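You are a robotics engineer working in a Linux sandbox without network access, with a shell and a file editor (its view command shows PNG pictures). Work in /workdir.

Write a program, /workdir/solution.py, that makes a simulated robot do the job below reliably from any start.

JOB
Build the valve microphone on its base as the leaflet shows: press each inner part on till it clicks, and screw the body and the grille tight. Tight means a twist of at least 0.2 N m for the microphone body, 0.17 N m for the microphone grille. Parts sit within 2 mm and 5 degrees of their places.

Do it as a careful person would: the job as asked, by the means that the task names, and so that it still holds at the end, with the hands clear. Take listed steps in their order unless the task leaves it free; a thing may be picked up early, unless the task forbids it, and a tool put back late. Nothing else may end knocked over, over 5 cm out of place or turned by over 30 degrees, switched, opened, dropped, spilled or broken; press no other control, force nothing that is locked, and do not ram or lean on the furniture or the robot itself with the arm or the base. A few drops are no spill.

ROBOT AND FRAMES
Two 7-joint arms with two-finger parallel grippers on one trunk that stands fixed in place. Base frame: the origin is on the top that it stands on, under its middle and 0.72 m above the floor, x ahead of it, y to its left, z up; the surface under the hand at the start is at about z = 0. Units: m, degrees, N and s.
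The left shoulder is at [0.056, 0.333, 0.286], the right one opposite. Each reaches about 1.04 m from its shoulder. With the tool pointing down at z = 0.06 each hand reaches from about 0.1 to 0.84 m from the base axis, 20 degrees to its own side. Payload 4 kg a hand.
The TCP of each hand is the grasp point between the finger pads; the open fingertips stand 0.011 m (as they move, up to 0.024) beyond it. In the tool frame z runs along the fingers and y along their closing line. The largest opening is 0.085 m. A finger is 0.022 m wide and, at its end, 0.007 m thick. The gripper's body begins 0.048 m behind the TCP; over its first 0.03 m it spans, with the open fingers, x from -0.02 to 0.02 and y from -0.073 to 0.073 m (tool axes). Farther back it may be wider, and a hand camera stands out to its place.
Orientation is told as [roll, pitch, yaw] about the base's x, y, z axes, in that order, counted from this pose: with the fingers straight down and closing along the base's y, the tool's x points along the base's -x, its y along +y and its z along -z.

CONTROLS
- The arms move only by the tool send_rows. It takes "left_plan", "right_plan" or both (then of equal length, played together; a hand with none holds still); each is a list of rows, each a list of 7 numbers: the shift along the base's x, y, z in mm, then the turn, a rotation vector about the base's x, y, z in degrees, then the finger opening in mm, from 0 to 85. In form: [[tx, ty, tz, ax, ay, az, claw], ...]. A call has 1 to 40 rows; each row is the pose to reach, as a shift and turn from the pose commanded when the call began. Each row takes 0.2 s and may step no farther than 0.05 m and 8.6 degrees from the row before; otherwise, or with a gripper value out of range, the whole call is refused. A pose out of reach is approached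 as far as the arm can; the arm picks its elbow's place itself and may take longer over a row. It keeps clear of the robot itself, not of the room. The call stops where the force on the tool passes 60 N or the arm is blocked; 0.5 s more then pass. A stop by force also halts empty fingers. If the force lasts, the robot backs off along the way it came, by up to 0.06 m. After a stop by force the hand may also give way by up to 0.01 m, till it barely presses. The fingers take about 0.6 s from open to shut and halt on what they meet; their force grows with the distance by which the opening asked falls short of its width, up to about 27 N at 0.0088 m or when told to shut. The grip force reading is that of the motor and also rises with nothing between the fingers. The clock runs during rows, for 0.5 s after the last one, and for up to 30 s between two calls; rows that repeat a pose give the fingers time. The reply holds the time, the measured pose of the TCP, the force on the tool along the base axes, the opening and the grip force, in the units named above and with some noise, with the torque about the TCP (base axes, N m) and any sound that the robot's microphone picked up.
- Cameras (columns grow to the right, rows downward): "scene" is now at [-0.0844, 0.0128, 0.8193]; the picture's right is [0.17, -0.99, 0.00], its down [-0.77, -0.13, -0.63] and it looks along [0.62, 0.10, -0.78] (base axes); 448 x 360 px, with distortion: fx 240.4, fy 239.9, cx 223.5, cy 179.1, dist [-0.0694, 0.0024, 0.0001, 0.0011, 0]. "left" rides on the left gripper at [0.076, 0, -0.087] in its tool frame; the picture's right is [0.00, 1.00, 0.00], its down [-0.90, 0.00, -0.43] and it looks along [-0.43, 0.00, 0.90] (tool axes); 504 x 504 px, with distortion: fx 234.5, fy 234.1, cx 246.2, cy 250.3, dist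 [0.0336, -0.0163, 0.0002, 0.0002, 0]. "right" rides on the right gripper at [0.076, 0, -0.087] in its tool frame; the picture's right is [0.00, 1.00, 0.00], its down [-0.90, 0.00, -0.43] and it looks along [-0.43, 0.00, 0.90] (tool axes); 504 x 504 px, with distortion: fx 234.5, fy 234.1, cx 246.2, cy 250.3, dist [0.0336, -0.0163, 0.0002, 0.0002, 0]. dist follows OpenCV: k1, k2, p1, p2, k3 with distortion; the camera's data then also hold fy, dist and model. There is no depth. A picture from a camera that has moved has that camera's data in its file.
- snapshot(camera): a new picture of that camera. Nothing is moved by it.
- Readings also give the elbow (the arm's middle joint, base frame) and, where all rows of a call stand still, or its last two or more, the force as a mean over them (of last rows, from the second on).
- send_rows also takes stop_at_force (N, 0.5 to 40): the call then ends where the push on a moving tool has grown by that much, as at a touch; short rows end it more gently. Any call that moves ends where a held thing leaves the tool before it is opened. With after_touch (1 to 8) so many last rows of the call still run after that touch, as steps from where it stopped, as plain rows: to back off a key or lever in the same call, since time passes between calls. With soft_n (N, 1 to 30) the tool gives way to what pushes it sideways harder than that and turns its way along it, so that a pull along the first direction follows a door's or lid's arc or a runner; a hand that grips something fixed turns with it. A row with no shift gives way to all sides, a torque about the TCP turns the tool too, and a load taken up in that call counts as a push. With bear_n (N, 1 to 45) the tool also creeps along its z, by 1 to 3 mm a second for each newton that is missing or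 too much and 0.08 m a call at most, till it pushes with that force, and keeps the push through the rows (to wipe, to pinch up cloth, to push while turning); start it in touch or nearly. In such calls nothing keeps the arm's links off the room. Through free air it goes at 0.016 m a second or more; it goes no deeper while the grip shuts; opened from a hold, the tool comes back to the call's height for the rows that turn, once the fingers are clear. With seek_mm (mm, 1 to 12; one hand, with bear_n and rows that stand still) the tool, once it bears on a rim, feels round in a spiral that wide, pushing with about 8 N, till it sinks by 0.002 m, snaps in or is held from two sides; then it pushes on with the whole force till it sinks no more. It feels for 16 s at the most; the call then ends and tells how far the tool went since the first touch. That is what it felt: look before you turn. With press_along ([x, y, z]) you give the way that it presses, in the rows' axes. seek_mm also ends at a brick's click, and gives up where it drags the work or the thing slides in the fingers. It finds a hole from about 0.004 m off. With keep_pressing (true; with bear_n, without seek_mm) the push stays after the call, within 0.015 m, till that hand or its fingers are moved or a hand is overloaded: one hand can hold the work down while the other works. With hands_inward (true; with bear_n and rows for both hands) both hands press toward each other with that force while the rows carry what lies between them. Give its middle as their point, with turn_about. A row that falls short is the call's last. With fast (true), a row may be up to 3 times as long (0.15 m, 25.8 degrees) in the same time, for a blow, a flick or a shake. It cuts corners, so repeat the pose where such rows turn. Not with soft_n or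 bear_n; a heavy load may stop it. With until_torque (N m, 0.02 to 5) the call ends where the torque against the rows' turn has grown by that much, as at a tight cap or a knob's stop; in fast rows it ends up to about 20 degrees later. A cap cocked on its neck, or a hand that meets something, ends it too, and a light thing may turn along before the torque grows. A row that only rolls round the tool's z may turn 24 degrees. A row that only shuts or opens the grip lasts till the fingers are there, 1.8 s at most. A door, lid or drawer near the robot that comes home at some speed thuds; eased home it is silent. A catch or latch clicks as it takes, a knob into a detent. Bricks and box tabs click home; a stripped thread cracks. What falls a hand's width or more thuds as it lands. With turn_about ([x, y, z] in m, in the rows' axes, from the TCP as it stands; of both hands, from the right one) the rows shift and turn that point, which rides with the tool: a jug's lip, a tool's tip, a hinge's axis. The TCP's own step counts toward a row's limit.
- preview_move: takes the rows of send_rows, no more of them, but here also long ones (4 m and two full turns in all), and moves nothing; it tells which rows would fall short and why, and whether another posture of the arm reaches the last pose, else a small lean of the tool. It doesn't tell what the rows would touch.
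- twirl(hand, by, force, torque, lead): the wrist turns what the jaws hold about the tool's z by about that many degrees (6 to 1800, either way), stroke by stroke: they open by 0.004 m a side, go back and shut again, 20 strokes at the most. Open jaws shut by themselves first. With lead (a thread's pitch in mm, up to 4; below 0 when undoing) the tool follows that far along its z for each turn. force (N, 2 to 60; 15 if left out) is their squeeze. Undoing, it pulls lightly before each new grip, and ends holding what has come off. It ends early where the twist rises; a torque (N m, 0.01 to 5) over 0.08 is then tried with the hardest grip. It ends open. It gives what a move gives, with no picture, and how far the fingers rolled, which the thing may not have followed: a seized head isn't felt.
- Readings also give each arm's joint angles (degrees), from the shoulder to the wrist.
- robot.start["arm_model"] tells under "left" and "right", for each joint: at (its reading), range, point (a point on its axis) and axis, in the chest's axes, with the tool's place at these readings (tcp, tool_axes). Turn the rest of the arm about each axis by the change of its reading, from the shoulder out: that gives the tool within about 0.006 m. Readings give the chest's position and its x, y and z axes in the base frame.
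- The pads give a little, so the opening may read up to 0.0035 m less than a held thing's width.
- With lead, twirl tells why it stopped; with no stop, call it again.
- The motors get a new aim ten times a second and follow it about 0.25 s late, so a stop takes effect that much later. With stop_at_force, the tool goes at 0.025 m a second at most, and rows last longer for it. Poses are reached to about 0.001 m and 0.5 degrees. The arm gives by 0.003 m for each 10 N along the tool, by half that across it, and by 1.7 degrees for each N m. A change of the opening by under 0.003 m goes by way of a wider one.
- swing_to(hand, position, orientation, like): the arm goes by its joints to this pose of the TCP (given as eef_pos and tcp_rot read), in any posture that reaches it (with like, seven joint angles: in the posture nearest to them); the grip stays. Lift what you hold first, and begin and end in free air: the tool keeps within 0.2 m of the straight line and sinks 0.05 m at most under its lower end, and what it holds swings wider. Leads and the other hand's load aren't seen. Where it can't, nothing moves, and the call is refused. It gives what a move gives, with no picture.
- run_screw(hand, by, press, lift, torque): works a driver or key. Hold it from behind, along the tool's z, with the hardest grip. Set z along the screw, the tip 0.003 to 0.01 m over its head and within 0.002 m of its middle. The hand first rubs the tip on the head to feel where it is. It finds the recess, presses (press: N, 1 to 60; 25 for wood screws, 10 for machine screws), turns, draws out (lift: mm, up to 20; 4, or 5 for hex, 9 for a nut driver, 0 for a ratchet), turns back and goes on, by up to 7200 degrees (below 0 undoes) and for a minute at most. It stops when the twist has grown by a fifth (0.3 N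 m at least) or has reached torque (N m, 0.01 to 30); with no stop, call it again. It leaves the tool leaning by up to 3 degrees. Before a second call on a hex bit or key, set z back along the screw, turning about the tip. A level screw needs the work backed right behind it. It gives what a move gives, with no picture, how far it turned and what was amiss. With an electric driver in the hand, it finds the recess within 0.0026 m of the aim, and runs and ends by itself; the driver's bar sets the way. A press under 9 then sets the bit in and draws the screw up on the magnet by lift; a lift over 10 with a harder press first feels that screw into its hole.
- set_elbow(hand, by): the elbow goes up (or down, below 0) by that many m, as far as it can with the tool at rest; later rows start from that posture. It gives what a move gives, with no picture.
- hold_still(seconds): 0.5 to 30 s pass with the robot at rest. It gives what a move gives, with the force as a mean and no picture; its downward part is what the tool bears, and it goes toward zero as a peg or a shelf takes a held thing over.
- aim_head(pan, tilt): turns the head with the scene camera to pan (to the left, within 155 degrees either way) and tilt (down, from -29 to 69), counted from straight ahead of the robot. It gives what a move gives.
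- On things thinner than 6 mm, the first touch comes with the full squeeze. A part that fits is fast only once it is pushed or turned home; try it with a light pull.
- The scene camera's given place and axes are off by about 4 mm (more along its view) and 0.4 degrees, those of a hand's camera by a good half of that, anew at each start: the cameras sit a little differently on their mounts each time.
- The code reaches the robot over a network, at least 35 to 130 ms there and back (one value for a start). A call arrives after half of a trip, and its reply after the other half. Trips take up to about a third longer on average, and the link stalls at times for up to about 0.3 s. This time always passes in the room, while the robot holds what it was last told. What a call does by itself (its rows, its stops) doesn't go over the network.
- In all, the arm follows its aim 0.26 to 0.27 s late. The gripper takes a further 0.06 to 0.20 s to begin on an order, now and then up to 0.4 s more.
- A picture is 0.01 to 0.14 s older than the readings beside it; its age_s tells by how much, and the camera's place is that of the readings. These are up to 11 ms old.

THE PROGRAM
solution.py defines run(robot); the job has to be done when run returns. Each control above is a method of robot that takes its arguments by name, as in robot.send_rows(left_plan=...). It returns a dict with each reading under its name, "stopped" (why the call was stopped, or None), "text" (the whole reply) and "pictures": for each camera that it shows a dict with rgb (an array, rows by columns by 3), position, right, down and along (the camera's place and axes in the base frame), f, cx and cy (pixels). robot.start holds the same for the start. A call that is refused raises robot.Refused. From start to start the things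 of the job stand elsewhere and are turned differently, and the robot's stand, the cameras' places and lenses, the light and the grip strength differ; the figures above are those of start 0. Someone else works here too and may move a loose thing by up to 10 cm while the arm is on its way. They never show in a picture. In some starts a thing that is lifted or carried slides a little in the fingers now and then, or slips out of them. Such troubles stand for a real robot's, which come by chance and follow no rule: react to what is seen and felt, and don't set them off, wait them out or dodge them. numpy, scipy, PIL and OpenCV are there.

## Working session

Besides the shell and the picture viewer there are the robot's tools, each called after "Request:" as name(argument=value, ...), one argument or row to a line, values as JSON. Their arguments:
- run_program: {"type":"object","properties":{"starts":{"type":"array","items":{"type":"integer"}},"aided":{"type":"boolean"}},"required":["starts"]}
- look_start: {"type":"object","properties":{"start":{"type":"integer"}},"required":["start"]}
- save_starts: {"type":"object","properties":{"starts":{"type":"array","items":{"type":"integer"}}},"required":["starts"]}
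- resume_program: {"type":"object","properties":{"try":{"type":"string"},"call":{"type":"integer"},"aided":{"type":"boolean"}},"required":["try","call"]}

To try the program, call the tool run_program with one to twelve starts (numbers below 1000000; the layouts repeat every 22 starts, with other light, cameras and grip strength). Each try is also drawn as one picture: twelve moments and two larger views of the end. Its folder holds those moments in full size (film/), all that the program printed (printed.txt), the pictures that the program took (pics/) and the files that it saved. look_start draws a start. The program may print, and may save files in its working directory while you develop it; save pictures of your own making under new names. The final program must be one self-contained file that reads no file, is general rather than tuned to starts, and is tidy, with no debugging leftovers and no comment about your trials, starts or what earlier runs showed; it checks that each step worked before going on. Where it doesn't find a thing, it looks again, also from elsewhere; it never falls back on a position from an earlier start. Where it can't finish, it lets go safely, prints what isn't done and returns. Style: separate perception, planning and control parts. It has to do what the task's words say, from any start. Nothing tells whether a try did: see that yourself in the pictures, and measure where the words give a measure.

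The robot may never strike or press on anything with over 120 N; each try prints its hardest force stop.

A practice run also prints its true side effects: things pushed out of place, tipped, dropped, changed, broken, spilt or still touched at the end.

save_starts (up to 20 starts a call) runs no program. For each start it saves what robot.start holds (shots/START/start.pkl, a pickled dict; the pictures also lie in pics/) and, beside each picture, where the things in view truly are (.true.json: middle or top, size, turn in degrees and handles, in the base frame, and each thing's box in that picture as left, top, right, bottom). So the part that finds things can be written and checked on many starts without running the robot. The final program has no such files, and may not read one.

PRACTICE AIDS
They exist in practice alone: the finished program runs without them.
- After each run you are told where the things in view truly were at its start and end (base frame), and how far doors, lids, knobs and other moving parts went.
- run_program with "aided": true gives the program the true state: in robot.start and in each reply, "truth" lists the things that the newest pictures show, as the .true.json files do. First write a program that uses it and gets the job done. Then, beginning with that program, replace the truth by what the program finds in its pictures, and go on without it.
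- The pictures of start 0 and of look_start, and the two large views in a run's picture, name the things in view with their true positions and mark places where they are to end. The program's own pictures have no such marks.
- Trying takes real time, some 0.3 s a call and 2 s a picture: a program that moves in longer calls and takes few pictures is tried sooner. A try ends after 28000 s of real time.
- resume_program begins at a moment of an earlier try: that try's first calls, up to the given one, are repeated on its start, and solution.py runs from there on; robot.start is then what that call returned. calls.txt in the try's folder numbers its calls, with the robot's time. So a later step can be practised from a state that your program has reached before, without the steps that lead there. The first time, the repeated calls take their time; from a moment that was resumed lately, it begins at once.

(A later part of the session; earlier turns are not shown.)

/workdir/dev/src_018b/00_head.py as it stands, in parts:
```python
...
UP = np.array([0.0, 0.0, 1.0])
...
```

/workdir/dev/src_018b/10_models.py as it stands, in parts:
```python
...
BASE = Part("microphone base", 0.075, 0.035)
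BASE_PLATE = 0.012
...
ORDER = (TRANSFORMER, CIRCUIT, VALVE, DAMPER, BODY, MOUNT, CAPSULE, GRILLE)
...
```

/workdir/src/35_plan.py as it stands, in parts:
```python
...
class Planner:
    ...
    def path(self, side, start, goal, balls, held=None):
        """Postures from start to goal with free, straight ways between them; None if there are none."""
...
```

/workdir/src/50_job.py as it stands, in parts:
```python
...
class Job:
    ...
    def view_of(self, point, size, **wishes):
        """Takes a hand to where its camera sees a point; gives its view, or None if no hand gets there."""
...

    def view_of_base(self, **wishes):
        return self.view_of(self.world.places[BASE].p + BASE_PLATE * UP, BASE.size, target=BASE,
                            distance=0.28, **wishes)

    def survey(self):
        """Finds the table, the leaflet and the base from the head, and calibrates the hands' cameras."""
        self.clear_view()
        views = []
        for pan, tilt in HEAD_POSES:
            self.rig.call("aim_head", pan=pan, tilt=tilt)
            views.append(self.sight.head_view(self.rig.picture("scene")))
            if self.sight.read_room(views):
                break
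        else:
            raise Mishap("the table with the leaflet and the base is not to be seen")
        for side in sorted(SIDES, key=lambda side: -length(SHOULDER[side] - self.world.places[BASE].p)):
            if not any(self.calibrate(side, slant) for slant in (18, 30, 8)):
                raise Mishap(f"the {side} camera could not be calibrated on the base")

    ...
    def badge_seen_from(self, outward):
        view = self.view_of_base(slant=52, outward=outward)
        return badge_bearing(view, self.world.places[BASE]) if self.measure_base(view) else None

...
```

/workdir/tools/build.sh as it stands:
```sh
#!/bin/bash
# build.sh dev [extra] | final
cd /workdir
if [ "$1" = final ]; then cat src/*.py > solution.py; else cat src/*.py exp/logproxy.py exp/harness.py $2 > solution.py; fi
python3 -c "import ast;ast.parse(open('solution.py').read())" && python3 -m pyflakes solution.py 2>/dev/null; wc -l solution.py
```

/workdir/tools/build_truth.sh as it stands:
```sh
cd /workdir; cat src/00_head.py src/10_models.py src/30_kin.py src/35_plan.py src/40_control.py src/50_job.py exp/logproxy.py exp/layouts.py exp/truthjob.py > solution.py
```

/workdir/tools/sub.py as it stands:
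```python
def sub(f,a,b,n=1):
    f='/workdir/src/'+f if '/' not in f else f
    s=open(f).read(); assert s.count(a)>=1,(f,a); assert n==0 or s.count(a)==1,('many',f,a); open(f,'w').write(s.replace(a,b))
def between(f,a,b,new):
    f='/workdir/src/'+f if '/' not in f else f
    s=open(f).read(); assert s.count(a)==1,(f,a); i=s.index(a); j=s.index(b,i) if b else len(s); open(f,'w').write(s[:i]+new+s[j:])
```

```bash
cd /workdir; python3 - <<'EOF'
import sys; sys.path.insert(0,'tools')
from sub import *
between('50_job.py','    def view_of_base','    def survey','''    def view_of_base(self, size=BASE.size, distance=0.28, **wishes):
        return self.view_of(self.world.places[BASE].p + BASE_PLATE * UP, size, target=BASE,
                            distance=distance, **wishes)

''')
sub('50_job.py','self.view_of_base(slant=52, outward=outward)','self.view_of_base(0.035, 0.23, slant=60, outward=outward)')
EOF
cat > exp/x_six.py <<'EOF'
def _tweak(job): job.world.mounted += list(ORDER[:6])
EOF
tools/build.sh dev exp/x_six.py; python3 dev/smoke.py | tail -3; grep -n "======\|^# grasp\|PRINT\|TOP" runs/018_start135/log.txt | cut -c1-200 | tail -22; sed -n '/====== microphone capsule/,$p' runs/018_start135/log.txt | cut -c1-170 | head -60
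```

```text
2218 solution.py
# PRINT Not mounted: microphone capsule, microphone grille.
# cpu 9.5

593:# grasp ('right', 4.4, 0.034, 0.058, 'slant 90', [0.4, -0.19, 0.01], 90.0) 0.2s
635:# grasp ('right', 4.3, 0.034, 0.058, 'slant 90', [0.34, -0.19, 0.01], 90.0) 0.2s
673:# grasp ('right', 4.4, 0.034, 0.058, 'slant 90', [0.34, -0.19, 0.01], 90.0) 0.2s
710:# grasp ('right', 4.2, 0.034, 0.058, 'slant 90', [0.37, -0.25, 0.01], 90.0) 0.2s
731:# PRINT Trying again: the microphone capsule could not be taken from above.
768:# grasp ('right', 4.4, 0.034, 0.058, 'slant 90', [0.34, -0.19, 0.01], 90.0) 0.2s
806:# grasp ('right', 4.6, 0.034, 0.058, 'slant 90', [0.34, -0.19, 0.01], 90.0) 0.2s
843:# grasp ('right', 4.3, 0.034, 0.058, 'slant 90', [0.37, -0.25, 0.01], 90.0) 0.2s
890:# grasp ('right', 4.5, 0.034, 0.058, 'slant 90', [0.34, -0.19, 0.01], 90.0) 0.2s
928:# grasp ('right', 4.5, 0.034, 0.058, 'slant 90', [0.34, -0.19, 0.01], 90.0) 0.2s
965:# grasp ('right', 4.2, 0.034, 0.058, 'slant 90', [0.37, -0.25, 0.01], 90.0) 0.2s
1022:# grasp None 0.2s
1023:# PRINT Trying again: no hand can take the microphone capsule.
1034:# grasp None 0.2s
1035:# PRINT Trying again: no hand can take the microphone capsule.
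1046:# grasp None 0.2s
1047:# PRINT Trying again: no hand can take the microphone capsule.
1058:# grasp ('right', 4.5, 0.034, 0.058, 'slant 90', [0.34, -0.19, 0.01], 90.0) 0.2s
1096:# grasp ('right', 4.6, 0.034, 0.058, 'slant 90', [0.34, -0.19, 0.01], 90.0) 0.1s
1133:# grasp None 0.1s
1134:# PRINT Trying again: no hand can take the microphone capsule.
1145:# grasp ('right', 4.4, 0.034, 0.058, 'slant 90', [0.37, -0.25, 0.01], 90.0) 0.2s
# ====== microphone capsule {'name': 'microphone capsule', 'centre': [0.143, -0.347, 0.024], 'size': [0.034, 0.014, 0.048], 'yaw': 100.0, 'tilt': 0, 'foot_top_z': [0.0, 0
373 t=907.8 swing_to r   p=[0.3253,-0.1653,0.149] r=[4.2,-11.6,-168.6] F=[0.0,0.5,0.0] M=[0.02,-0.01,0.01] o=0.0 q=[31,22,-1,113,0,57,-20] 
374 t=910.5 swing_to r   p=[0.1847,-0.3523,0.1256] r=[16.4,-19.0,125.7] F=[0.5,0.0,0.3] M=[-0.03,-0.01,-0.01] o=0.0 q=[-10,16,2,138,-1,51,-39] 
375 t=912.6  r 3x[0.0,0.0,0.0,0.0,0.0,0.0,85.0]  p=[0.1853,-0.352,0.1257] r=[16.8,-19.0,125.6] F=[0.3,0.8,0.6] M=[-0.01,-0.01,-0.01] o=0.0853 q=[-10,17,2,137,-1,51,-40] 
376 snapshot right look microphone capsule
377 t=916.8 swing_to r   p=[0.1594,-0.229,0.2042] r=[-16.8,-18.9,-148.8] F=[0.1,0.7,-0.3] M=[-0.02,-0.04,0.01] o=0.0853 q=[11,2,-7,132,-13,68,18] 
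378 snapshot right look microphone capsule
# settle capsule True [1.0, 1.04] err=[-0.3, 0.2, -0.0] tilt 0/0
# grasp ('right', 5.8, 0.034, 0.058, 'slant 45', [0.36, -0.24, 0.0], 0.0) 1.1s
379 t=923.0 swing_to r   p=[0.2158,-0.3351,0.0962] r=[0.0,-45.0,-170.7] F=[0.3,-0.3,2.0] M=[-0.01,-0.02,0.03] o=0.0853 q=[5,39,0,121,4,65,2] 
380 t=924.7  r 3x[0.0,0.0,0.0,0.0,0.0,0.0,58.0]  p=[0.2158,-0.335,0.0962] r=[0.0,-44.9,-170.7] F=[-0.2,0.8,0.8] M=[0.01,0.01,0.01] o=0.058 q=[5,39,0,121,4,65,2] 
381 snapshot right pre microphone capsule
# settle capsule True [0.95] err=[-0.6, 0.2, -0.0] tilt 0/0
382 t=926.7  r 3x[-28.3,-2.5,-27.6,-0.0,0.1,2.3,58.0]  p=[0.1881,-0.3386,0.0694] r=[0.0,-45.1,-168.4] F=[-0.4,-0.6,0.1] M=[0.01,0.03,-0.05] o=0.058 q=[6,42,0,126,5,56,1] 
383 snapshot right pre microphone capsule
# settle capsule True [0.87] err=[-0.7, 0.2, -0.0] tilt 0/0
384 t=929.7  r 8x[-17.4,-2.4,-18.0,0.0,0.0,0.0,58.0] {'stop_at_force': 3.0} p=[0.1702,-0.3409,0.0513] r=[0.0,-45.1,-168.4] F=[1.1,0.3,-0.1] M=[0.04,-0.01,-0.02] o=0.058 q
385 t=931.4  r 5x[-10.7,-2.4,-11.4,0.0,0.0,0.0,58.0] {'stop_at_force': 3.0} p=[0.1599,-0.343,0.039] r=[0.0,-45.1,-168.4] F=[0.0,-0.7,0.5] M=[0.01,0.01,-0.01] o=0.058 q=[6
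386 t=933.0  r 3x[0.0,0.0,0.0,0.0,0.0,0.0,24.0]  p=[0.16,-0.343,0.039] r=[0.0,-45.1,-168.4] F=[0.3,-0.2,1.0] M=[-0.02,0.04,-0.01] o=0.034 q=[6,47,0,132,6,46,1] 
387 t=934.5  r 4x[0.0,0.0,30.0,0.0,0.0,0.0,24.0]  p=[0.1595,-0.3419,0.0704] r=[0.0,-45.1,-168.4] F=[0.7,0.1,-0.1] M=[-0.01,0.01,0.0] o=0.0335 q=[6,41,0,132,5,52,1] 
388 t=936.8 swing_to r   p=[0.243,-0.3244,0.1548] r=[0.0,-45.1,-168.4] F=[-0.1,0.1,0.6] M=[0.02,0.04,0.0] o=0.0335 q=[6,33,-1,114,4,78,2] 
389 t=939.0 swing_to r   p=[0.3774,-0.2355,0.149] r=[-0.3,-45.1,-165.0] F=[-0.1,0.4,-0.7] M=[-0.01,0.02,0.01] o=0.0335 q=[15,48,-1,83,0,95,-1] 
390 t=940.3 swing_to r   p=[0.3775,-0.2354,0.0688] r=[-0.3,-45.1,-165.0] F=[0.8,0.6,-0.5] M=[0.02,-0.01,0.01] o=0.0335 q=[15,55,-1,84,0,86,-1] 
391 t=941.4  r 2x[-0.1,0.1,-15.8,-0.2,-0.2,0.2,24.0]  p=[0.3764,-0.2351,0.0519] r=[0.4,-45.0,-165.0] F=[0.5,-0.2,0.4] M=[-0.02,-0.02,-0.01] o=0.0335 q=[16,57,-1,84,0,84,-
392 t=944.3  r 15x[1.0,-0.2,-20.9,0.0,0.0,0.0,24.0] {'stop_at_force': 2.0} p=[0.378,-0.2349,0.0401] r=[0.4,-45.0,-165.0] F=[0.6,-0.1,0.3] M=[-0.05,0.03,0.02] o=0.0335 q=[
393 t=945.5  r 8x[-0.6,-0.4,-9.1,0.0,0.0,0.0,24.0] {'stop_at_force': 2.0} p=[0.3781,-0.235,0.0401] r=[0.4,-45.0,-165.0] F=[0.5,-0.2,-0.5] M=[-0.04,0.03,0.03] o=0.0335 q=[
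394 t=947.2  r 3x[0.0,0.0,0.0,0.0,0.0,0.0,58.0]  p=[0.3781,-0.235,0.0401] r=[0.4,-45.0,-165.0] F=[0.5,0.1,-0.3] M=[-0.01,0.0,0.04] o=0.0574 q=[16,58,-1,84,0,83,-1] 
395 t=948.8  r 5x[54.5,15.2,56.6,0.0,0.0,0.0,58.0]  p=[0.431,-0.2201,0.0955] r=[0.4,-45.0,-165.0] F=[-0.7,0.0,0.6] M=[0.04,0.02,0.04] o=0.0574 q=[16,58,-1,70,0,97,-1] 
396 t=951.8 swing_to r   p=[0.4009,-0.2246,0.1263] r=[16.7,-18.6,153.9] F=[0.8,0.0,-0.1] M=[0.01,0.01,-0.03] o=0.0574 q=[18,37,2,95,-1,72,-40] 
397 t=953.5  r 3x[0.0,0.0,0.0,0.0,0.0,0.0,85.0]  p=[0.4007,-0.225,0.1255] r=[16.7,-18.7,153.9] F=[0.0,-0.4,0.9] M=[-0.02,0.0,0.04] o=0.0852 q=[18,37,1,95,-1,72,-40] 
398 snapshot right look microphone capsule
# LOSE capsule {'name': 'microphone capsule', 'centre': [0.379, -0.23, 0.007], 'size': [0.034, 0.014, 0.048], 'yaw': 156.0, 'tilt': 92, 'foot_top_z': [-0.001, 0.015]}
# searched 1.7s missing ['capsule'] hints [('capsule', 1.24)] unsearched 412
399 t=959.3 swing_to r   p=[0.2665,-0.1409,0.1673] r=[0.1,0.0,-122.6] F=[0.4,-0.4,0.3] M=[0.01,-0.01,0.01] o=0.0852 q=[39,8,-4,127,1,44,14] 
400 snapshot right search
#   hint capsule 1.24 FOUND err=[0.2, -0.1, 0.0] tilt 90/92
# searched 3.1s missing [] hints [] unsearched 387
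401 t=965.3 swing_to r   p=[0.3482,-0.1373,0.1146] r=[-0.1,-25.1,-162.5] F=[-0.3,0.5,0.4] M=[0.01,0.01,0.01] o=0.0852 q=[29,37,0,99,-5,69,-9] 
402 snapshot right look microphone capsule
403 t=967.7 swing_to r   p=[0.4065,-0.3243,0.1151] r=[-0.2,-24.9,-162.5] F=[0.3,0.5,-0.2] M=[-0.02,-0.01,-0.03] o=0.0852 q=[5,37,0,99,5,69,9] 
404 snapshot right look microphone capsule
# settle capsule True [1.19, 1.19] err=[0.4, -0.4, 0.6] tilt 91/92
405 t=976.7 swing_to r   p=[0.3087,-0.3348,0.1497] r=[0.0,0.0,-77.6] F=[-0.4,-0.2,-0.4] M=[-0.02,-0.01,0.04] o=0.0852 q=[-4,7,-2,134,0,39,103] 
406 t=978.0 swing_to r   p=[0.3085,-0.3347,0.1094] r=[-0.1,0.0,-77.7] F=[-0.1,0.4,-0.2] M=[-0.02,0.02,0.01] o=0.0852 q=[-1,14,0,138,0,29,104] 
407 snapshot right look microphone capsule
# settle capsule True [1.19, 1.18, 1.09] err=[0.6, -0.4, 0.7] tilt 91/92
# grasp ('right', 4.9, 0.034, 0.058, 'slant 85', [0.46, -0.18, 0.0], 55.0) 0.2s
408 t=986.4 swing_to r   p=[0.3843,-0.2204,0.1466] r=[-0.3,-6.0,-112.3] F=[-0.2,-0.2,0.3] M=[0.05,0.01,-0.01] o=0.0852 q=[22,20,0,116,6,49,42] 
409 t=987.7 swing_to r   p=[0.3845,-0.2205,0.1067] r=[-0.3,-6.0,-112.3] F=[0.2,0.9,-0.1] M=[-0.03,0.03,-0.01] o=0.0852 q=[22,25,0,118,6,41,41] 
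410 t=989.1  r 3x[0.0,0.0,0.0,0.0,0.0,0.0,58.0]  p=[0.3845,-0.2205,0.1066] r=[-0.3,-6.0,-112.3] F=[0.4,0.2,-0.1] M=[0.01,-0.03,0.02] o=0.0584 q=[22,25,0,118,6,41,41] 
411 snapshot right pre microphone capsule
# settle capsule True [0.96] err=[0.2, -0.1, 0.7] tilt 91/92
412 t=991.1  r 3x[-3.7,-3.1,-45.1,-0.4,-1.2,-0.1,58.0]  p=[0.3796,-0.2254,0.061] r=[0.7,-5.9,-112.5] F=[0.2,0.5,1.1] M=[0.0,0.02,0.01] o=0.0584 q=[23,30,1,123,8,31,38] 
413 snapshot right pre microphone capsule
# settle capsule True [0.64] err=[0.2, -0.3, 0.7] tilt 91/92
414 t=994.1  r 7x[0.7,-0.4,-20.9,0.0,0.0,0.0,58.0] {'stop_at_force': 3.0} p=[0.3809,-0.2247,0.0397] r=[0.7,-5.9,-112.5] F=[-0.4,-0.1,0.2] M=[0.01,0.02,0.0] o=0.0584 q=[23
415 t=995.8  r 5x[-0.9,-2.5,-12.9,0.0,0.0,0.0,58.0] {'stop_at_force': 3.0} p=[0.3803,-0.227,0.0279] r=[0.7,-5.9,-112.5] F=[-1.2,-0.8,0.0] M=[0.02,0.03,0.04] o=0.0584 q=[2
416 t=997.5  r 3x[0.0,0.0,0.0,0.0,0.0,0.0,24.0]  p=[0.3804,-0.227,0.0281] r=[0.7,-5.9,-112.5] F=[0.3,0.4,-0.1] M=[0.01,0.0,-0.01] o=0.0339 q=[23,35,2,124,9,25,38] 
417 t=998.9  r 4x[0.0,0.0,30.0,0.0,0.0,0.0,24.0]  p=[0.3808,-0.2263,0.0562] r=[0.7,-5.9,-112.5] F=[-0.2,-0.6,0.5] M=[-0.06,0.01,-0.02] o=0.0339 q=[23,31,1,123,8,30,38] 
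418 t=1002.0 swing_to r   p=[0.4789,-0.202,0.1665] r=[11.9,14.8,-104.6] F=[-0.1,0.0,-0.5] M=[0.03,0.01,-0.01] o=0.0339 q=[12,18,0,119,-17,27,77] 
```

Request:
resume_program(
  try="018_start135",
  call=372,
  aided=true,
)

```text
start 135: the program ran to its end; ended at 2048 s after 335 calls; force stops 0; side effects: none; picture: runs/019_start135/film.png
truly, at the start (base frame, m): microphone base middle [0.189, 0.127, 0.018], turned 25.0 degrees; output transformer middle [0.184, 0.501, 0.015], turned -5.0 degrees; round circuit board middle [0.311, 0.526, 0.01], turned 38.0 degrees; microphone valve middle [0.177, 0.315, 0.036], turned -105.0 degrees; valve damper middle [0.13, 0.272, 0.008], turned 161.0 degrees; microphone body middle [0.297, -0.253, 0.066], turned 39.0 degrees; capsule mount middle [0.076, -0.237, 0.011], turned 46.0 degrees; microphone capsule middle [0.143, -0.347, 0.024], turned 100.0 degrees; microphone grille middle [0.224, -0.037, 0.037], turned 171.0 degrees; microphone leaflet middle [0.547, 0.13, 0.133], turned -95.0 degrees; microphone insides board middle [0.22, 0.39, 0.009], turned -90.0 degrees; microphone shell board middle [0.213, -0.226, 0.01], turned -89.0 degrees
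truly, at the end (base frame, m): microphone base middle [0.189, 0.127, 0.018], turned 24.0 degrees; microphone valve middle [0.189, 0.127, 0.091], turned -135.0 degrees; valve damper middle [0.262, 0.251, 0.008], turned -175.0 degrees; microphone body middle [0.189, 0.127, 0.082], turned 70.0 degrees; capsule mount middle [0.361, -0.179, 0.011], turned -13.0 degrees; microphone grille middle [0.224, -0.037, 0.037], turned 171.0 degrees
Trying again: the microphone capsule did not click.
Trying again: the microphone capsule did not click.
Trying again: the microphone capsule slipped out of the fingers.
Giving up: the microphone capsule is not to be found.
Not mounted: microphone capsule, microphone grille.
```

```bash
cd /workdir; grep -n "^#" runs/019_start135/log.txt | cut -c1-220 | head -70; head -5 runs/019_start135/calls.txt; wc -l runs/019_start135/calls.txt runs/018_start135/calls.txt; sed -n 368,376p runs/018_start135/calls.txt | cut -c1-200
```

```text
16:# searched 4.9s missing ['capsule', 'grille'] hints [] unsearched 423
17:# searched 6.0s missing ['capsule', 'grille'] hints [('grille', 1.02)] unsearched 405
18:# searched 5.8s missing ['capsule', 'grille'] hints [('grille', 1.02)] unsearched 385
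19:# calibrated right True [0.3, 1.4, -2.1] [-0.08, 0.03, -0.02] err=[0.1, 0.8, -0.5] tilt 0/0
29:# searched 3.8s missing ['capsule', 'grille'] hints [('grille', 1.02)] unsearched 382
30:#   hint grille 1.02 FOUND err=[-0.8, 0.3, -0.0] tilt 0/0
31:# searched 6.5s missing ['capsule'] hints [] unsearched 382
32:# searched 2.1s missing ['capsule'] hints [] unsearched 379
33:# calibrated left True [0.3, 2.8, 0.8] [-0.15, 0.02, 0.01] err=[0.1, 0.9, -0.5] tilt 0/0
34:# ====== microphone capsule {'name': 'microphone capsule', 'centre': [0.143, -0.347, 0.024], 'size': [0.034, 0.014, 0.048], 'yaw': 100.0, 'tilt': 0, 'foot_top_z': [0.0, 0.048]}
37:# settle base True [1.15] err=[-0.1, 0.9, -0.5] tilt 0/0
38:# badge from 180 None true -65.0
41:# settle base True [1.12] err=[0.5, 1.0, -0.5] tilt 0/0
42:# badge from 270 -66.69571308441373 true -65.0
45:# settle base True [1.09] err=[-0.3, 1.1, -0.5] tilt 0/0
46:# badge from -67 -65.26634509040228 true -65.0
49:# searched 4.2s missing ['capsule'] hints [] unsearched 328
52:# searched 0.3s missing ['capsule'] hints [('capsule', 0.97)] unsearched 244
55:#   hint capsule 0.97 FOUND err=[-0.6, 1.0, 0.0] tilt 0/0
56:# searched 0.4s missing [] hints [] unsearched 233
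62:# settle capsule True [1.14, 0.86] err=[-0.4, 0.7, -0.0] tilt 0/0
63:# grasp ('left', 5.2, 0.034, 0.058, 'slant 15', None, 0.0) 1.7s
68:# settle capsule True [1.14] err=[-0.6, 0.4, -0.0] tilt 0/0
71:# settle capsule True [1.15] err=[-0.8, 0.1, -0.0] tilt 0/0
79:# held capsule err=[-0.1, 0.1, -0.0] tilt 36/36
80:# settle base True [1.12] err=[0.6, 0.8, -0.5] tilt 0/0
91:# held capsule err=[0.0, 0.9, -1.9] tilt 15/15
92:# settle base True [1.1] err=[0.3, 0.8, -0.5] tilt 0/0
103:# held capsule err=[-2.4, 0.8, -1.6] tilt 37/26
104:# settle base True [1.15] err=[0.6, 1.0, -0.5] tilt 0/0
107:# PRINT Trying again: the microphone capsule did not click.
118:# LOSE capsule {'name': 'microphone capsule', 'centre': [0.344, 0.017, 0.007], 'size': [0.034, 0.014, 0.048], 'yaw': 47.0, 'tilt': 92, 'foot_top_z': [-0.001, 0.014]}
119:# searched 1.8s missing ['capsule'] hints [('capsule', 1.2)] unsearched 427
122:#   hint capsule 1.2 FOUND err=[-0.3, -0.4, 0.1] tilt 91/92
123:# searched 3.2s missing [] hints [] unsearched 411
128:# settle capsule True [1.11, 1.12] err=[-0.5, -0.7, 0.1] tilt 91/92
132:# settle capsule True [1.13, 1.07, 1.02] err=[-0.2, -0.2, -0.2] tilt 90/92
133:# grasp ('right', 10.7, 0.034, 0.058, 'slant 90', None, 0.0) 0.2s
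141:# settle capsule True [1.04] err=[0.6, -0.5, -0.2] tilt 90/92
144:# settle capsule True [1.01] err=[0.0, -0.6, -0.2] tilt 90/92
152:# held capsule err=[0.2, -0.1, 0.3] tilt 90/91
153:# settle base True [1.13] err=[0.1, 0.6, -0.5] tilt 0/0
167:# held capsule err=[-0.3, -0.9, 1.0] tilt 90/93
168:# settle base True [1.14] err=[0.2, 0.7, -0.5] tilt 0/0
182:# held capsule err=[1.8, 0.2, 1.2] tilt 90/96
183:# settle base True [1.15] err=[0.6, 0.6, -0.5] tilt 0/0
188:# PRINT Trying again: the microphone capsule did not click.
198:# LOSE capsule {'name': 'microphone capsule', 'centre': [0.157, 0.139, 0.187], 'size': [0.034, 0.014, 0.048], 'yaw': 80.0, 'tilt': 96, 'foot_top_z': [0.178, 0.197]}
202:# searched 2.8s missing ['capsule'] hints [('capsule', 0.84)] unsearched 405
205:#   hint capsule 0.84 FOUND err=[-0.1, -0.9, -0.8] tilt 90/92
206:# searched 2.9s missing [] hints [] unsearched 402
211:# settle capsule True [1.0, 1.01] err=[0.5, 0.1, -0.4] tilt 91/92
214:# settle capsule True [1.0, 1.03, 0.85] err=[0.3, 0.0, -0.0] tilt 93/92
215:# grasp ('right', 11.9, 0.034, 0.058, 'slant 90', None, 0.0) 0.1s
220:# settle capsule True [1.01] err=[0.3, -0.4, -0.0] tilt 93/92
223:# settle capsule True [1.03] err=[0.4, -0.3, -0.0] tilt 93/92
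232:# held capsule err=[0.0, 1.0, 0.6] tilt 90/88
233:# settle base True [1.11] err=[0.3, 1.1, -0.5] tilt 0/0
248:# held capsule err=[1.1, -0.3, 4.3] tilt 90/78
249:# settle base True [1.11] err=[0.1, 1.0, -0.5] tilt 0/0
263:# held capsule err=[-1.1, 0.8, 7.6] tilt 90/79
264:# settle base True [1.12] err=[0.1, 1.0, -0.5] tilt 0/0
268:# PRINT Trying again: the microphone capsule slipped out of the fingers.
269:# LOSE capsule {'name': 'microphone capsule', 'centre': [0.159, 0.113, 0.18], 'size': [0.034, 0.014, 0.048], 'yaw': 125.0, 'tilt': 79, 'foot_top_z': [0.168, 0.191]}
273:# searched 2.6s missing ['capsule'] hints [] unsearched 386
276:# searched 3.7s missing ['capsule'] hints [] unsearched 355
281:# searched 4.2s missing ['capsule'] hints [] unsearched 293
284:# searched 3.7s missing ['capsule'] hints [('capsule', 0.56)] unsearched 284
287:#   hint capsule 0.56 refuted err=[132.2, -305.6, -10.4] tilt 88/63
288:# searched 6.2s missing ['capsule'] hints [] unsearched 274
1 1.3 s send_rows
2 2.9 s send_rows
3 11.3 s swing_to
4 18.8 s swing_to
5 19.9 s aim_head
  707 runs/019_start135/calls.txt
  894 runs/018_start135/calls.txt
 1601 total
368 899.2 s send_rows
369 900.3 s send_rows
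370 903.0 s send_rows
371 904.1 s send_rows
372 905.1 s send_rows
373 907.8 s swing_to
374 910.5 s swing_to
375 912.6 s send_rows
376 912.7 s snapshot
```

View /workdir/runs/019_start135/film.png

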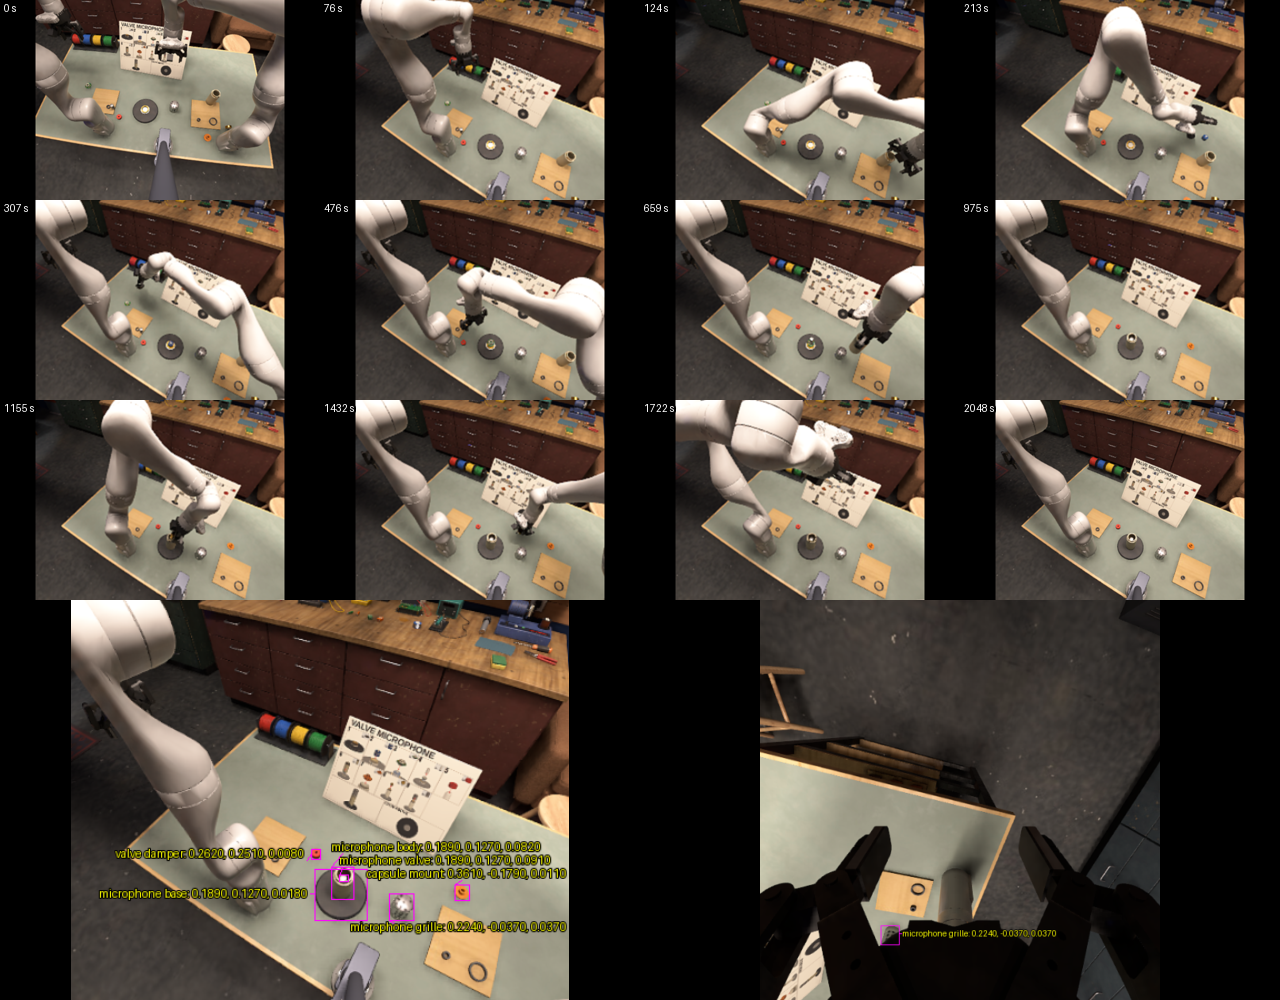

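```bash
cd /workdir; sed -n '/====== valve damper/,/====== microphone capsule/p' runs/018_start135/log.txt | grep "^#" | cut -c1-200; sed -n 79,118p runs/019_start135/log.txt | cut -c1-330
```

```text
# ====== valve damper {'name': 'valve damper', 'centre': [0.13, 0.272, 0.008], 'size': [0.029, 0.029, 0.015], 'yaw': 161.0, 'tilt': 0, 'foot_top_z': [0.0, 0.015]}
# settle damper True [1.02, 1.01] err=[-0.2, 0.5, -0.5] tilt 0/0
# grasp ('right', 4.3, 0.029, 0.053, 'slant 15', [0.33, 0.27, 0.0], 0.0) 2.9s
# settle damper True [0.97] err=[-0.6, 1.1, -0.5] tilt 0/0
# settle damper True [0.87] err=[-0.4, 0.9, -0.5] tilt 0/0
# settle damper True [1.04, 1.04] err=[-0.3, -0.1, -0.5] tilt 0/0
# grasp ('right', 0.1, 0.029, 0.053, 'slant 0', None, 0.0) 0.1s
# settle damper True [1.05] err=[-0.1, -0.8, -0.5] tilt 0/0
# settle damper True [1.02] err=[-0.3, -0.8, -0.5] tilt 0/0
# held damper err=[0.2, -0.4, -0.5] tilt 0/0
# settle base True [1.22] err=[0.3, 0.3, -0.5] tilt 0/0
# TOP damper 0.1
# ====== microphone body {'name': 'microphone body', 'centre': [0.297, -0.253, 0.066], 'size': [0.052, 0.052, 0.113], 'yaw': 39.0, 'tilt': 0, 'foot_top_z': [0.009, 0.122]}
# settle body True [1.1, 1.02] err=[0.0, 0.5, -0.5] tilt 0/0
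# grasp ('right', 0.4, 0.052, 0.076, 'slant 0', None, 0.0) 0.1s
# settle body True [1.09] err=[0.1, 0.3, -0.5] tilt 0/0
# settle body True [1.06] err=[-0.4, 0.1, -0.5] tilt 0/0
# held body err=[0.2, 0.4, -0.4] tilt 0/1
# settle base True [1.02] err=[0.1, 0.5, -0.5] tilt 0/0
# TOP body 0.1
# ====== capsule mount {'name': 'capsule mount', 'centre': [0.076, -0.237, 0.011], 'size': [0.041, 0.041, 0.021], 'yaw': 46.0, 'tilt': 0, 'foot_top_z': [0.0, 0.021]}
# settle mount True [1.06, 1.09] err=[-0.5, 0.0, -0.5] tilt 0/0
# grasp ('right', 7.0, 0.041, 0.065, 'slant 45', [0.36, -0.18, 0.0], 0.0) 1.4s
# settle mount True [1.02] err=[-0.8, -1.1, -0.5] tilt 0/0
# settle mount True [0.98] err=[-0.9, -1.6, -0.5] tilt 0/0
# settle mount True [1.07, 1.08] err=[-0.3, 0.2, -0.5] tilt 0/0
# grasp ('right', 0.3, 0.019, 0.043, 'slant 0', None, 0.0) 0.1s
# settle mount True [1.13] err=[-0.6, 0.1, -0.5] tilt 0/0
# LOSE mount {'name': 'capsule mount', 'centre': [0.342, -0.111, 0.011], 'size': [0.041, 0.041, 0.021], 'yaw': -12.0, 'tilt': 0, 'foot_top_z': [0.0, 0.021]}
# searched 0.2s missing ['mount'] hints [('mount', 1.12)] unsearched 474
#   hint mount 1.12 FOUND err=[-0.7, 0.5, -0.5] tilt 0/0
# searched 0.3s missing [] hints [] unsearched 427
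# settle mount True [1.07, 1.11] err=[-0.2, 0.3, -0.5] tilt 0/0
# grasp ('right', 0.2, 0.019, 0.043, 'slant 0', None, 0.0) 0.1s
# settle mount True [1.14] err=[-0.6, 0.6, -0.5] tilt 0/0
# settle mount True [1.08] err=[-0.9, 0.1, -0.5] tilt 0/0
# held mount err=[-0.2, -0.2, -0.8] tilt 0/1
# settle base True [1.11] err=[0.2, 0.6, -0.5] tilt 0/0
# TOP mount 0.1
# ====== microphone capsule {'name': 'microphone capsule', 'centre': [0.143, -0.347, 0.024], 'size': [0.034, 0.014, 0.048], 'yaw': 100.0, 'tilt': 0, 'foot_top_z': [0.0, 0.048]}
# held capsule err=[-0.1, 0.1, -0.0] tilt 36/36
# settle base True [1.12] err=[0.6, 0.8, -0.5] tilt 0/0
55 t=1096.0 swing_to l   p=[0.1932,0.1192,0.2641] r=[-0.2,-15.0,115.1] F=[0.6,0.4,-0.6] M=[0.01,0.0,0.02] o=0.0341 q=[59,6,0,110,2,78,5] 
56 t=1097.2 swing_to l   p=[0.1933,0.119,0.2241] r=[-0.2,-15.0,115.1] F=[-0.4,-0.2,-0.4] M=[0.01,0.01,0.01] o=0.0341 q=[59,10,-1,115,2,70,4] 
57 t=1098.7  l 4x[0.0,0.4,-12.7,0.0,0.0,0.0,24.0] {'stop_at_force': 3.0} p=[0.194,0.1199,0.2109] r=[-0.2,-15.0,115.1] F=[0.3,-0.3,-0.2] M=[0.01,-0.02,0.01] o=0.0341 q=[59,11,-1,116,2,68,5] 
58 t=1099.9  l 3x[-0.7,-0.5,-3.5,0.0,0.0,0.0,24.0] {'stop_at_force': 3.0} p=[0.1928,0.1191,0.2083] r=[-0.2,-15.0,115.1] F=[-0.3,0.4,-0.3] M=[-0.03,0.03,0.01] o=0.0341 q=[59,11,-1,117,2,67,4] 
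59 t=1101.4  l 4x[0.5,0.3,-4.9,0.0,0.0,0.0,24.0] {'stop_at_force': 3.0} p=[0.1932,0.1207,0.2032] r=[-0.2,-15.0,115.1] F=[0.1,0.0,-1.0] M=[0.03,-0.03,-0.02] o=0.0341 q=[59,11,-1,117,2,66,4] 
60 t=1104.0  l 10x[0.1,-1.3,-16.8,0.0,0.0,0.0,24.0] {'stop_at_force': 3.0} p=[0.1929,0.1189,0.1865] r=[-0.2,-15.0,115.1] F=[-0.2,0.1,0.5] M=[-0.01,-0.01,-0.02] o=0.0337 q=[59,13,-1,119,2,63,4] 
61 t=1122.9  l 6x[0.0,0.0,0.0,0.0,0.0,0.0,24.0] {'bear_n': 18,'seek_mm': 4,'press_along': [0.0,0.0,-1.0]} p=[0.1938,0.1193,0.1639] r=[0.0,-15.0,114.3] F=[-0.9,-0.1,6.4] M=[0.03,0.03,-0.02] o=0.0337 q=[58,16,-2,121,2,58,4] ['the left tool went since the first touch: [0.0009,0.0006,-0.0006]']
62 t=1125.2  l 8x[0.0,0.0,60.5,0.0,0.0,0.0,24.0]  p=[0.192,0.1193,0.2214] r=[0.0,-15.0,114.8] F=[-0.5,0.1,-0.7] M=[0.0,0.0,-0.06] o=0.0337 q=[57,10,-3,115,2,70,4] 
63 t=1126.9 swing_to l   p=[0.2036,0.1065,0.2071] r=[0.1,-0.1,122.5] F=[-0.2,0.1,-0.5] M=[0.0,-0.03,0.01] o=0.0337 q=[55,2,-2,125,0,53,1] 
64 snapshot left base
# held capsule err=[0.0, 0.9, -1.9] tilt 15/15
# settle base True [1.1] err=[0.3, 0.8, -0.5] tilt 0/0
65 t=1129.1 swing_to l   p=[0.193,0.1196,0.2246] r=[0.1,-15.1,114.6] F=[0.1,-0.2,-0.7] M=[-0.03,-0.01,-0.03] o=0.0337 q=[56,10,-3,115,2,71,5] 
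66 t=1130.8  l 4x[0.2,-0.2,-13.2,0.0,0.0,0.0,24.0] {'stop_at_force': 3.0} p=[0.1928,0.1191,0.2114] r=[0.1,-15.1,114.6] F=[0.2,-0.1,-1.1] M=[-0.03,-0.01,0.01] o=0.0337 q=[56,11,-4,116,2,68,4] 
67 t=1132.2  l 4x[0.4,0.3,-4.0,0.0,0.0,0.0,24.0] {'stop_at_force': 3.0} p=[0.1939,0.1187,0.2076] r=[0.1,-15.1,114.6] F=[-0.1,0.0,0.1] M=[-0.01,-0.01,-0.04] o=0.0337 q=[56,11,-4,116,2,67,4] 
68 t=1133.7  l 4x[-0.7,0.7,-4.2,0.0,0.0,0.0,24.0] {'stop_at_force': 3.0} p=[0.1915,0.1203,0.2023] r=[0.1,-15.1,114.6] F=[-0.3,0.6,-0.5] M=[0.01,-0.04,0.04] o=0.0337 q=[56,12,-4,117,2,66,4] 
69 t=1136.3  l 10x[1.7,-0.9,-15.9,0.0,0.0,0.0,24.0] {'stop_at_force': 3.0} p=[0.1951,0.1192,0.1872] r=[0.1,-15.1,114.6] F=[-0.1,-0.1,-0.3] M=[-0.06,0.02,-0.01] o=0.0337 q=[56,13,-4,118,2,63,4] 
70 t=1155.4  l 6x[0.0,0.0,0.0,0.0,0.0,0.0,24.0] {'bear_n': 18,'seek_mm': 7,'press_along': [0.0,0.0,-1.0]} p=[0.1904,0.1159,0.1634] r=[0.1,-14.9,117.7] F=[-2.7,-2.4,8.4] M=[0.0,-0.12,-0.04] o=0.0341 q=[56,16,-4,121,2,58,1] ['the left tool went since the first touch: [-0.005,-0.0034,-0.0004]']
71 t=1157.6  l 8x[0.0,0.0,61.0,0.0,0.0,0.0,24.0]  p=[0.1917,0.1187,0.2209] r=[0.1,-15.1,117.8] F=[0.5,-0.3,0.2] M=[-0.02,0.03,0.01] o=0.0341 q=[55,10,-5,115,2,70,2] 
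72 t=1165.1 swing_to l   p=[0.2619,0.0675,0.2269] r=[19.7,16.0,-4.5] F=[0.3,-0.7,0.1] M=[0.04,0.02,0.0] o=0.0341 q=[52,27,-2,93,2,86,132] 
73 t=1166.6 swing_to l   p=[0.2617,0.0681,0.1468] r=[19.6,16.0,-4.5] F=[0.1,1.3,-0.5] M=[-0.02,0.0,-0.02] o=0.0341 q=[51,33,-3,99,3,73,131] 
74 snapshot left base
# held capsule err=[-2.4, 0.8, -1.6] tilt 37/26
# settle base True [1.15] err=[0.6, 1.0, -0.5] tilt 0/0
75 t=1173.6 swing_to l   p=[0.3509,0.0688,0.3063] r=[-21.2,0.1,89.9] F=[-0.4,0.0,-0.8] M=[-0.01,-0.02,0.03] o=0.0341 q=[50,3,-5,108,21,59,25] 
76 t=1175.8 swing_to l   p=[0.1932,0.1196,0.2245] r=[0.1,-15.1,114.8] F=[0.7,0.3,-0.6] M=[0.0,0.02,0.01] o=0.0341 q=[57,10,-3,115,2,71,5] 
# PRINT Trying again: the microphone capsule did not click.
77 t=1178.1 swing_to l   p=[0.3368,0.024,0.2173] r=[0.2,-15.1,134.9] F=[-0.7,0.2,-1.6] M=[-0.02,0.02,-0.01] o=0.0341 q=[47,30,0,86,0,80,-2] 
78 t=1180.0 swing_to l   p=[0.336,0.0238,0.0769] r=[0.2,-15.1,134.8] F=[-0.3,0.1,-0.1] M=[0.01,0.0,0.01] o=0.0341 q=[46,41,-1,95,0,59,-2] 
79 t=1181.1  l 2x[0.5,-0.3,-15.5,0.1,-0.2,0.1,24.0]  p=[0.3379,0.0231,0.0619] r=[-0.3,-14.9,135.4] F=[0.0,-0.4,0.3] M=[0.02,0.04,0.0] o=0.0341 q=[47,43,-1,96,0,57,-3] 
80 t=1184.6  l 17x[-1.4,0.4,-22.5,0.0,0.0,0.0,24.0] {'stop_at_force': 2.0} p=[0.3358,0.0236,0.0448] r=[-0.3,-14.9,135.5] F=[0.1,-0.2,0.9] M=[0.01,0.04,-0.04] o=0.0341 q=[47,44,-1,97,0,54,-3] ['stopped in row 15 (left hand): the force on the tool changed by as much as was asked']
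81 t=1185.7  l 5x[0.7,-0.1,-5.4,0.0,0.0,0.0,24.0] {'stop_at_force': 2.0} p=[0.3358,0.0236,0.0448] r=[-0.3,-14.9,135.5] F=[0.1,0.5,0.0] M=[0.0,0.01,-0.07] o=0.0341 q=[47,44,-1,97,0,54,-3] ['stopped in row 2 (left hand): the force on the tool changed by as much as was asked']
82 t=1187.4  l 3x[0.0,0.0,0.0,0.0,0.0,0.0,58.0]  p=[0.3353,0.0244,0.0446] r=[-0.3,-14.9,135.5] F=[0.1,-0.5,-0.9] M=[0.01,-0.03,-0.03] o=0.0587 q=[47,44,-1,97,0,54,-3] 
83 t=1189.2  l 6x[14.4,-14.7,77.3,0.0,0.0,0.0,58.0]  p=[0.352,0.0082,0.1236] r=[-0.3,-14.9,135.5] F=[0.3,1.1,0.6] M=[0.0,-0.01,0.01] o=0.0587 q=[47,39,-1,88,0,68,-3] 
84 t=1191.9 swing_to l   p=[0.3568,-0.0042,0.126] r=[-16.5,-18.8,174.6] F=[0.1,0.5,-0.7] M=[0.01,0.0,0.0] o=0.0583 q=[49,47,1,74,-1,83,-39] 
85 t=1193.6  l 3x[0.0,0.0,0.0,0.0,0.0,0.0,85.0]  p=[0.3569,-0.0042,0.1261] r=[-16.5,-18.8,174.6] F=[1.3,0.0,-0.6] M=[-0.03,-0.02,0.0] o=0.0852 q=[49,47,1,74,-1,83,-39] 
86 snapshot left look microphone capsule
# LOSE capsule {'name': 'microphone capsule', 'centre': [0.344, 0.017, 0.007], 'size': [0.034, 0.014, 0.048], 'yaw': 47.0, 'tilt': 92, 'foot_top_z': [-0.001, 0.014]}
```

```bash
cd /workdir; tools/build.sh dev; python3 dev/smoke.py | tail -2
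```

```text
2217 solution.py
# cpu 6.6
```

Request:
run_program(
  starts=[157,138,142,147,150,144],
  aided=true,
)

```text
start 157: the program ran to its end; ended at 1086 s after 442 calls; force stops 0; side effects: none; picture: runs/020_start157/film.png
truly, at the start (base frame, m): microphone base middle [0.189, 0.127, 0.018], turned 25.0 degrees; output transformer middle [0.184, 0.501, 0.015], turned -5.0 degrees; round circuit board middle [0.311, 0.526, 0.01], turned 38.0 degrees; microphone valve middle [0.177, 0.315, 0.036], turned -105.0 degrees; valve damper middle [0.13, 0.272, 0.008], turned 161.0 degrees; microphone body middle [0.297, -0.253, 0.066], turned 39.0 degrees; capsule mount middle [0.076, -0.237, 0.011], turned 46.0 degrees; microphone capsule middle [0.143, -0.347, 0.024], turned 100.0 degrees; microphone grille middle [0.224, -0.037, 0.037], turned 171.0 degrees; microphone leaflet middle [0.547, 0.13, 0.133], turned -95.0 degrees; microphone insides board middle [0.22, 0.39, 0.009], turned -90.0 degrees; microphone shell board middle [0.213, -0.226, 0.01], turned -89.0 degrees
truly, at the end (base frame, m): microphone base middle [0.189, 0.127, 0.018], turned 24.0 degrees; microphone body middle [0.189, 0.127, 0.082], turned 68.0 degrees; microphone grille middle [0.189, 0.127, 0.166], turned -169.0 degrees
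The microphone is built.

start 138: the program ran to its end; ended at 781 s after 304 calls; force stops 0; side effects: none; picture: runs/020_start138/film.png
truly, at the start (base frame, m): microphone base middle [0.596, 0.131, 0.018], turned 4.0 degrees; output transformer middle [0.67, -0.002, 0.017], turned -41.0 degrees; round circuit board middle [0.765, 0.288, 0.01], turned 116.0 degrees; microphone valve middle [0.578, 0.019, 0.027], turned -60.0 degrees; valve damper middle [0.734, 0.132, 0.008], turned -110.0 degrees; microphone body middle [0.351, 0.258, 0.057], turned 176.0 degrees; capsule mount middle [0.173, -0.01, 0.011], turned 133.0 degrees; microphone capsule middle [0.1, 0.155, 0.024], turned -162.0 degrees; microphone grille middle [0.498, 0.299, 0.037], turned 60.0 degrees; microphone leaflet middle [0.541, -0.181, 0.133], turned -167.0 degrees; microphone shell board middle [0.22, 0.13, 0.01], turned 180.0 degrees
truly, at the end (base frame, m): microphone base middle [0.596, 0.131, 0.018], turned 4.0 degrees; microphone body middle [0.596, 0.131, 0.082], turned 160.0 degrees; microphone grille middle [0.596, 0.131, 0.166], turned 32.0 degrees
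The microphone is built.

start 142: the program ran to its end; ended at 1027 s after 413 calls; force stops 0; side effects: none; picture: runs/020_start142/film.png
truly, at the start (base frame, m): microphone base middle [0.599, 0.225, 0.018], turned 173.0 degrees; output transformer middle [0.607, 0.073, 0.017], turned -61.0 degrees; round circuit board middle [0.724, 0.08, 0.01], turned -139.0 degrees; microphone valve middle [0.922, 0.252, 0.027], turned 31.0 degrees; valve damper middle [0.907, 0.068, 0.017], turned -88.0 degrees; microphone body middle [0.135, 0.001, 0.057], turned -25.0 degrees; capsule mount middle [0.363, 0.139, 0.011], turned 163.0 degrees; microphone capsule middle [0.128, 0.177, 0.024], turned -61.0 degrees; microphone grille middle [0.193, 0.132, 0.046], turned -14.0 degrees; microphone leaflet middle [0.586, -0.201, 0.133], turned 178.0 degrees; microphone shell board middle [0.218, 0.143, 0.01], turned 178.0 degrees
truly, at the end (base frame, m): microphone base middle [0.598, 0.225, 0.018], turned 173.0 degrees; microphone body middle [0.598, 0.225, 0.082], turned -54.0 degrees; microphone grille middle [0.598, 0.225, 0.166], turned 16.0 degrees
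The microphone is built.

start 147: the program ran to its end; ended at 1046 s after 394 calls; force stops 0; side effects: none; picture: runs/020_start147/film.png
truly, at the start (base frame, m): microphone base middle [0.087, -0.186, 0.018], turned 98.0 degrees; output transformer middle [0.224, 0.222, 0.017], turned -21.0 degrees; round circuit board middle [0.211, 0.097, 0.019], turned -91.0 degrees; microphone valve middle [0.149, -0.021, 0.027], turned 80.0 degrees; valve damper middle [0.334, 0.185, 0.008], turned 68.0 degrees; microphone body middle [0.26, -0.417, 0.057], turned 34.0 degrees; microphone capsule middle [0.248, -0.325, 0.024], turned -143.0 degrees; microphone grille middle [0.361, -0.218, 0.037], turned 67.0 degrees; microphone leaflet middle [0.545, -0.222, 0.133], turned -80.0 degrees; microphone shell board middle [0.157, -0.583, 0.01], turned -82.0 degrees
truly, at the end (base frame, m): microphone base middle [0.087, -0.186, 0.018], turned 98.0 degrees; microphone body middle [0.087, -0.186, 0.082], turned -142.0 degrees; microphone grille middle [0.087, -0.186, 0.166], turned 102.0 degrees; microphone shell board middle [0.157, -0.583, 0.01], turned -82.0 degrees
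The microphone is built.

start 150: the program ran to its end; ended at 969 s after 387 calls; force stops 0; side effects: none; picture: runs/020_start150/film.png
truly, at the start (base frame, m): microphone base middle [0.409, 0.228, 0.018], turned -17.0 degrees; output transformer middle [0.727, 0.246, 0.017], turned -4.0 degrees; round circuit board middle [0.88, 0.078, 0.01], turned 171.0 degrees; microphone valve middle [0.51, 0.023, 0.027], turned 92.0 degrees; valve damper middle [0.384, 0.081, 0.008], turned 150.0 degrees; microphone body middle [-0.018, 0.169, 0.057], turned 31.0 degrees; capsule mount middle [0.154, 0.254, 0.015], turned -54.0 degrees; microphone capsule middle [0.371, -0.002, 0.024], turned -151.0 degrees; microphone grille middle [0.295, 0.018, 0.037], turned 83.0 degrees; microphone leaflet middle [0.532, -0.194, 0.133], turned 180.0 degrees; microphone shell board middle [0.128, 0.148, 0.01], turned -173.0 degrees
truly, at the end (base frame, m): microphone base middle [0.41, 0.228, 0.018], turned -17.0 degrees; microphone body middle [0.41, 0.228, 0.082], turned 170.0 degrees; microphone grille middle [0.41, 0.228, 0.166], turned 132.0 degrees
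The microphone is built.

start 144: the program ran to its end; ended at 926 s after 368 calls; force stops 0; side effects: none; picture: runs/020_start144/film.png
truly, at the start (base frame, m): microphone base middle [0.286, -0.023, 0.018], turned 71.0 degrees; output transformer middle [0.064, 0.213, 0.017], turned 163.0 degrees; round circuit board middle [0.203, 0.389, 0.01], turned 19.0 degrees; microphone valve middle [0.356, 0.218, 0.027], turned -34.0 degrees; valve damper middle [0.089, 0.128, 0.008], turned -169.0 degrees; microphone body middle [0.264, -0.172, 0.057], turned -14.0 degrees; capsule mount middle [0.238, -0.263, 0.02], turned -100.0 degrees; microphone capsule middle [0.062, -0.167, 0.024], turned -27.0 degrees; microphone grille middle [0.371, -0.283, 0.037], turned 31.0 degrees; microphone leaflet middle [0.514, 0.084, 0.133], turned -89.0 degrees; microphone insides board middle [0.227, 0.297, 0.009], turned -87.0 degrees; microphone shell board middle [0.22, -0.33, 0.01], turned -90.0 degrees
truly, at the end (base frame, m): microphone base middle [0.286, -0.023, 0.018], turned 71.0 degrees; microphone body middle [0.286, -0.023, 0.082], turned -28.0 degrees; microphone grille middle [0.286, -0.023, 0.166], turned 35.0 degrees
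The microphone is built.
```

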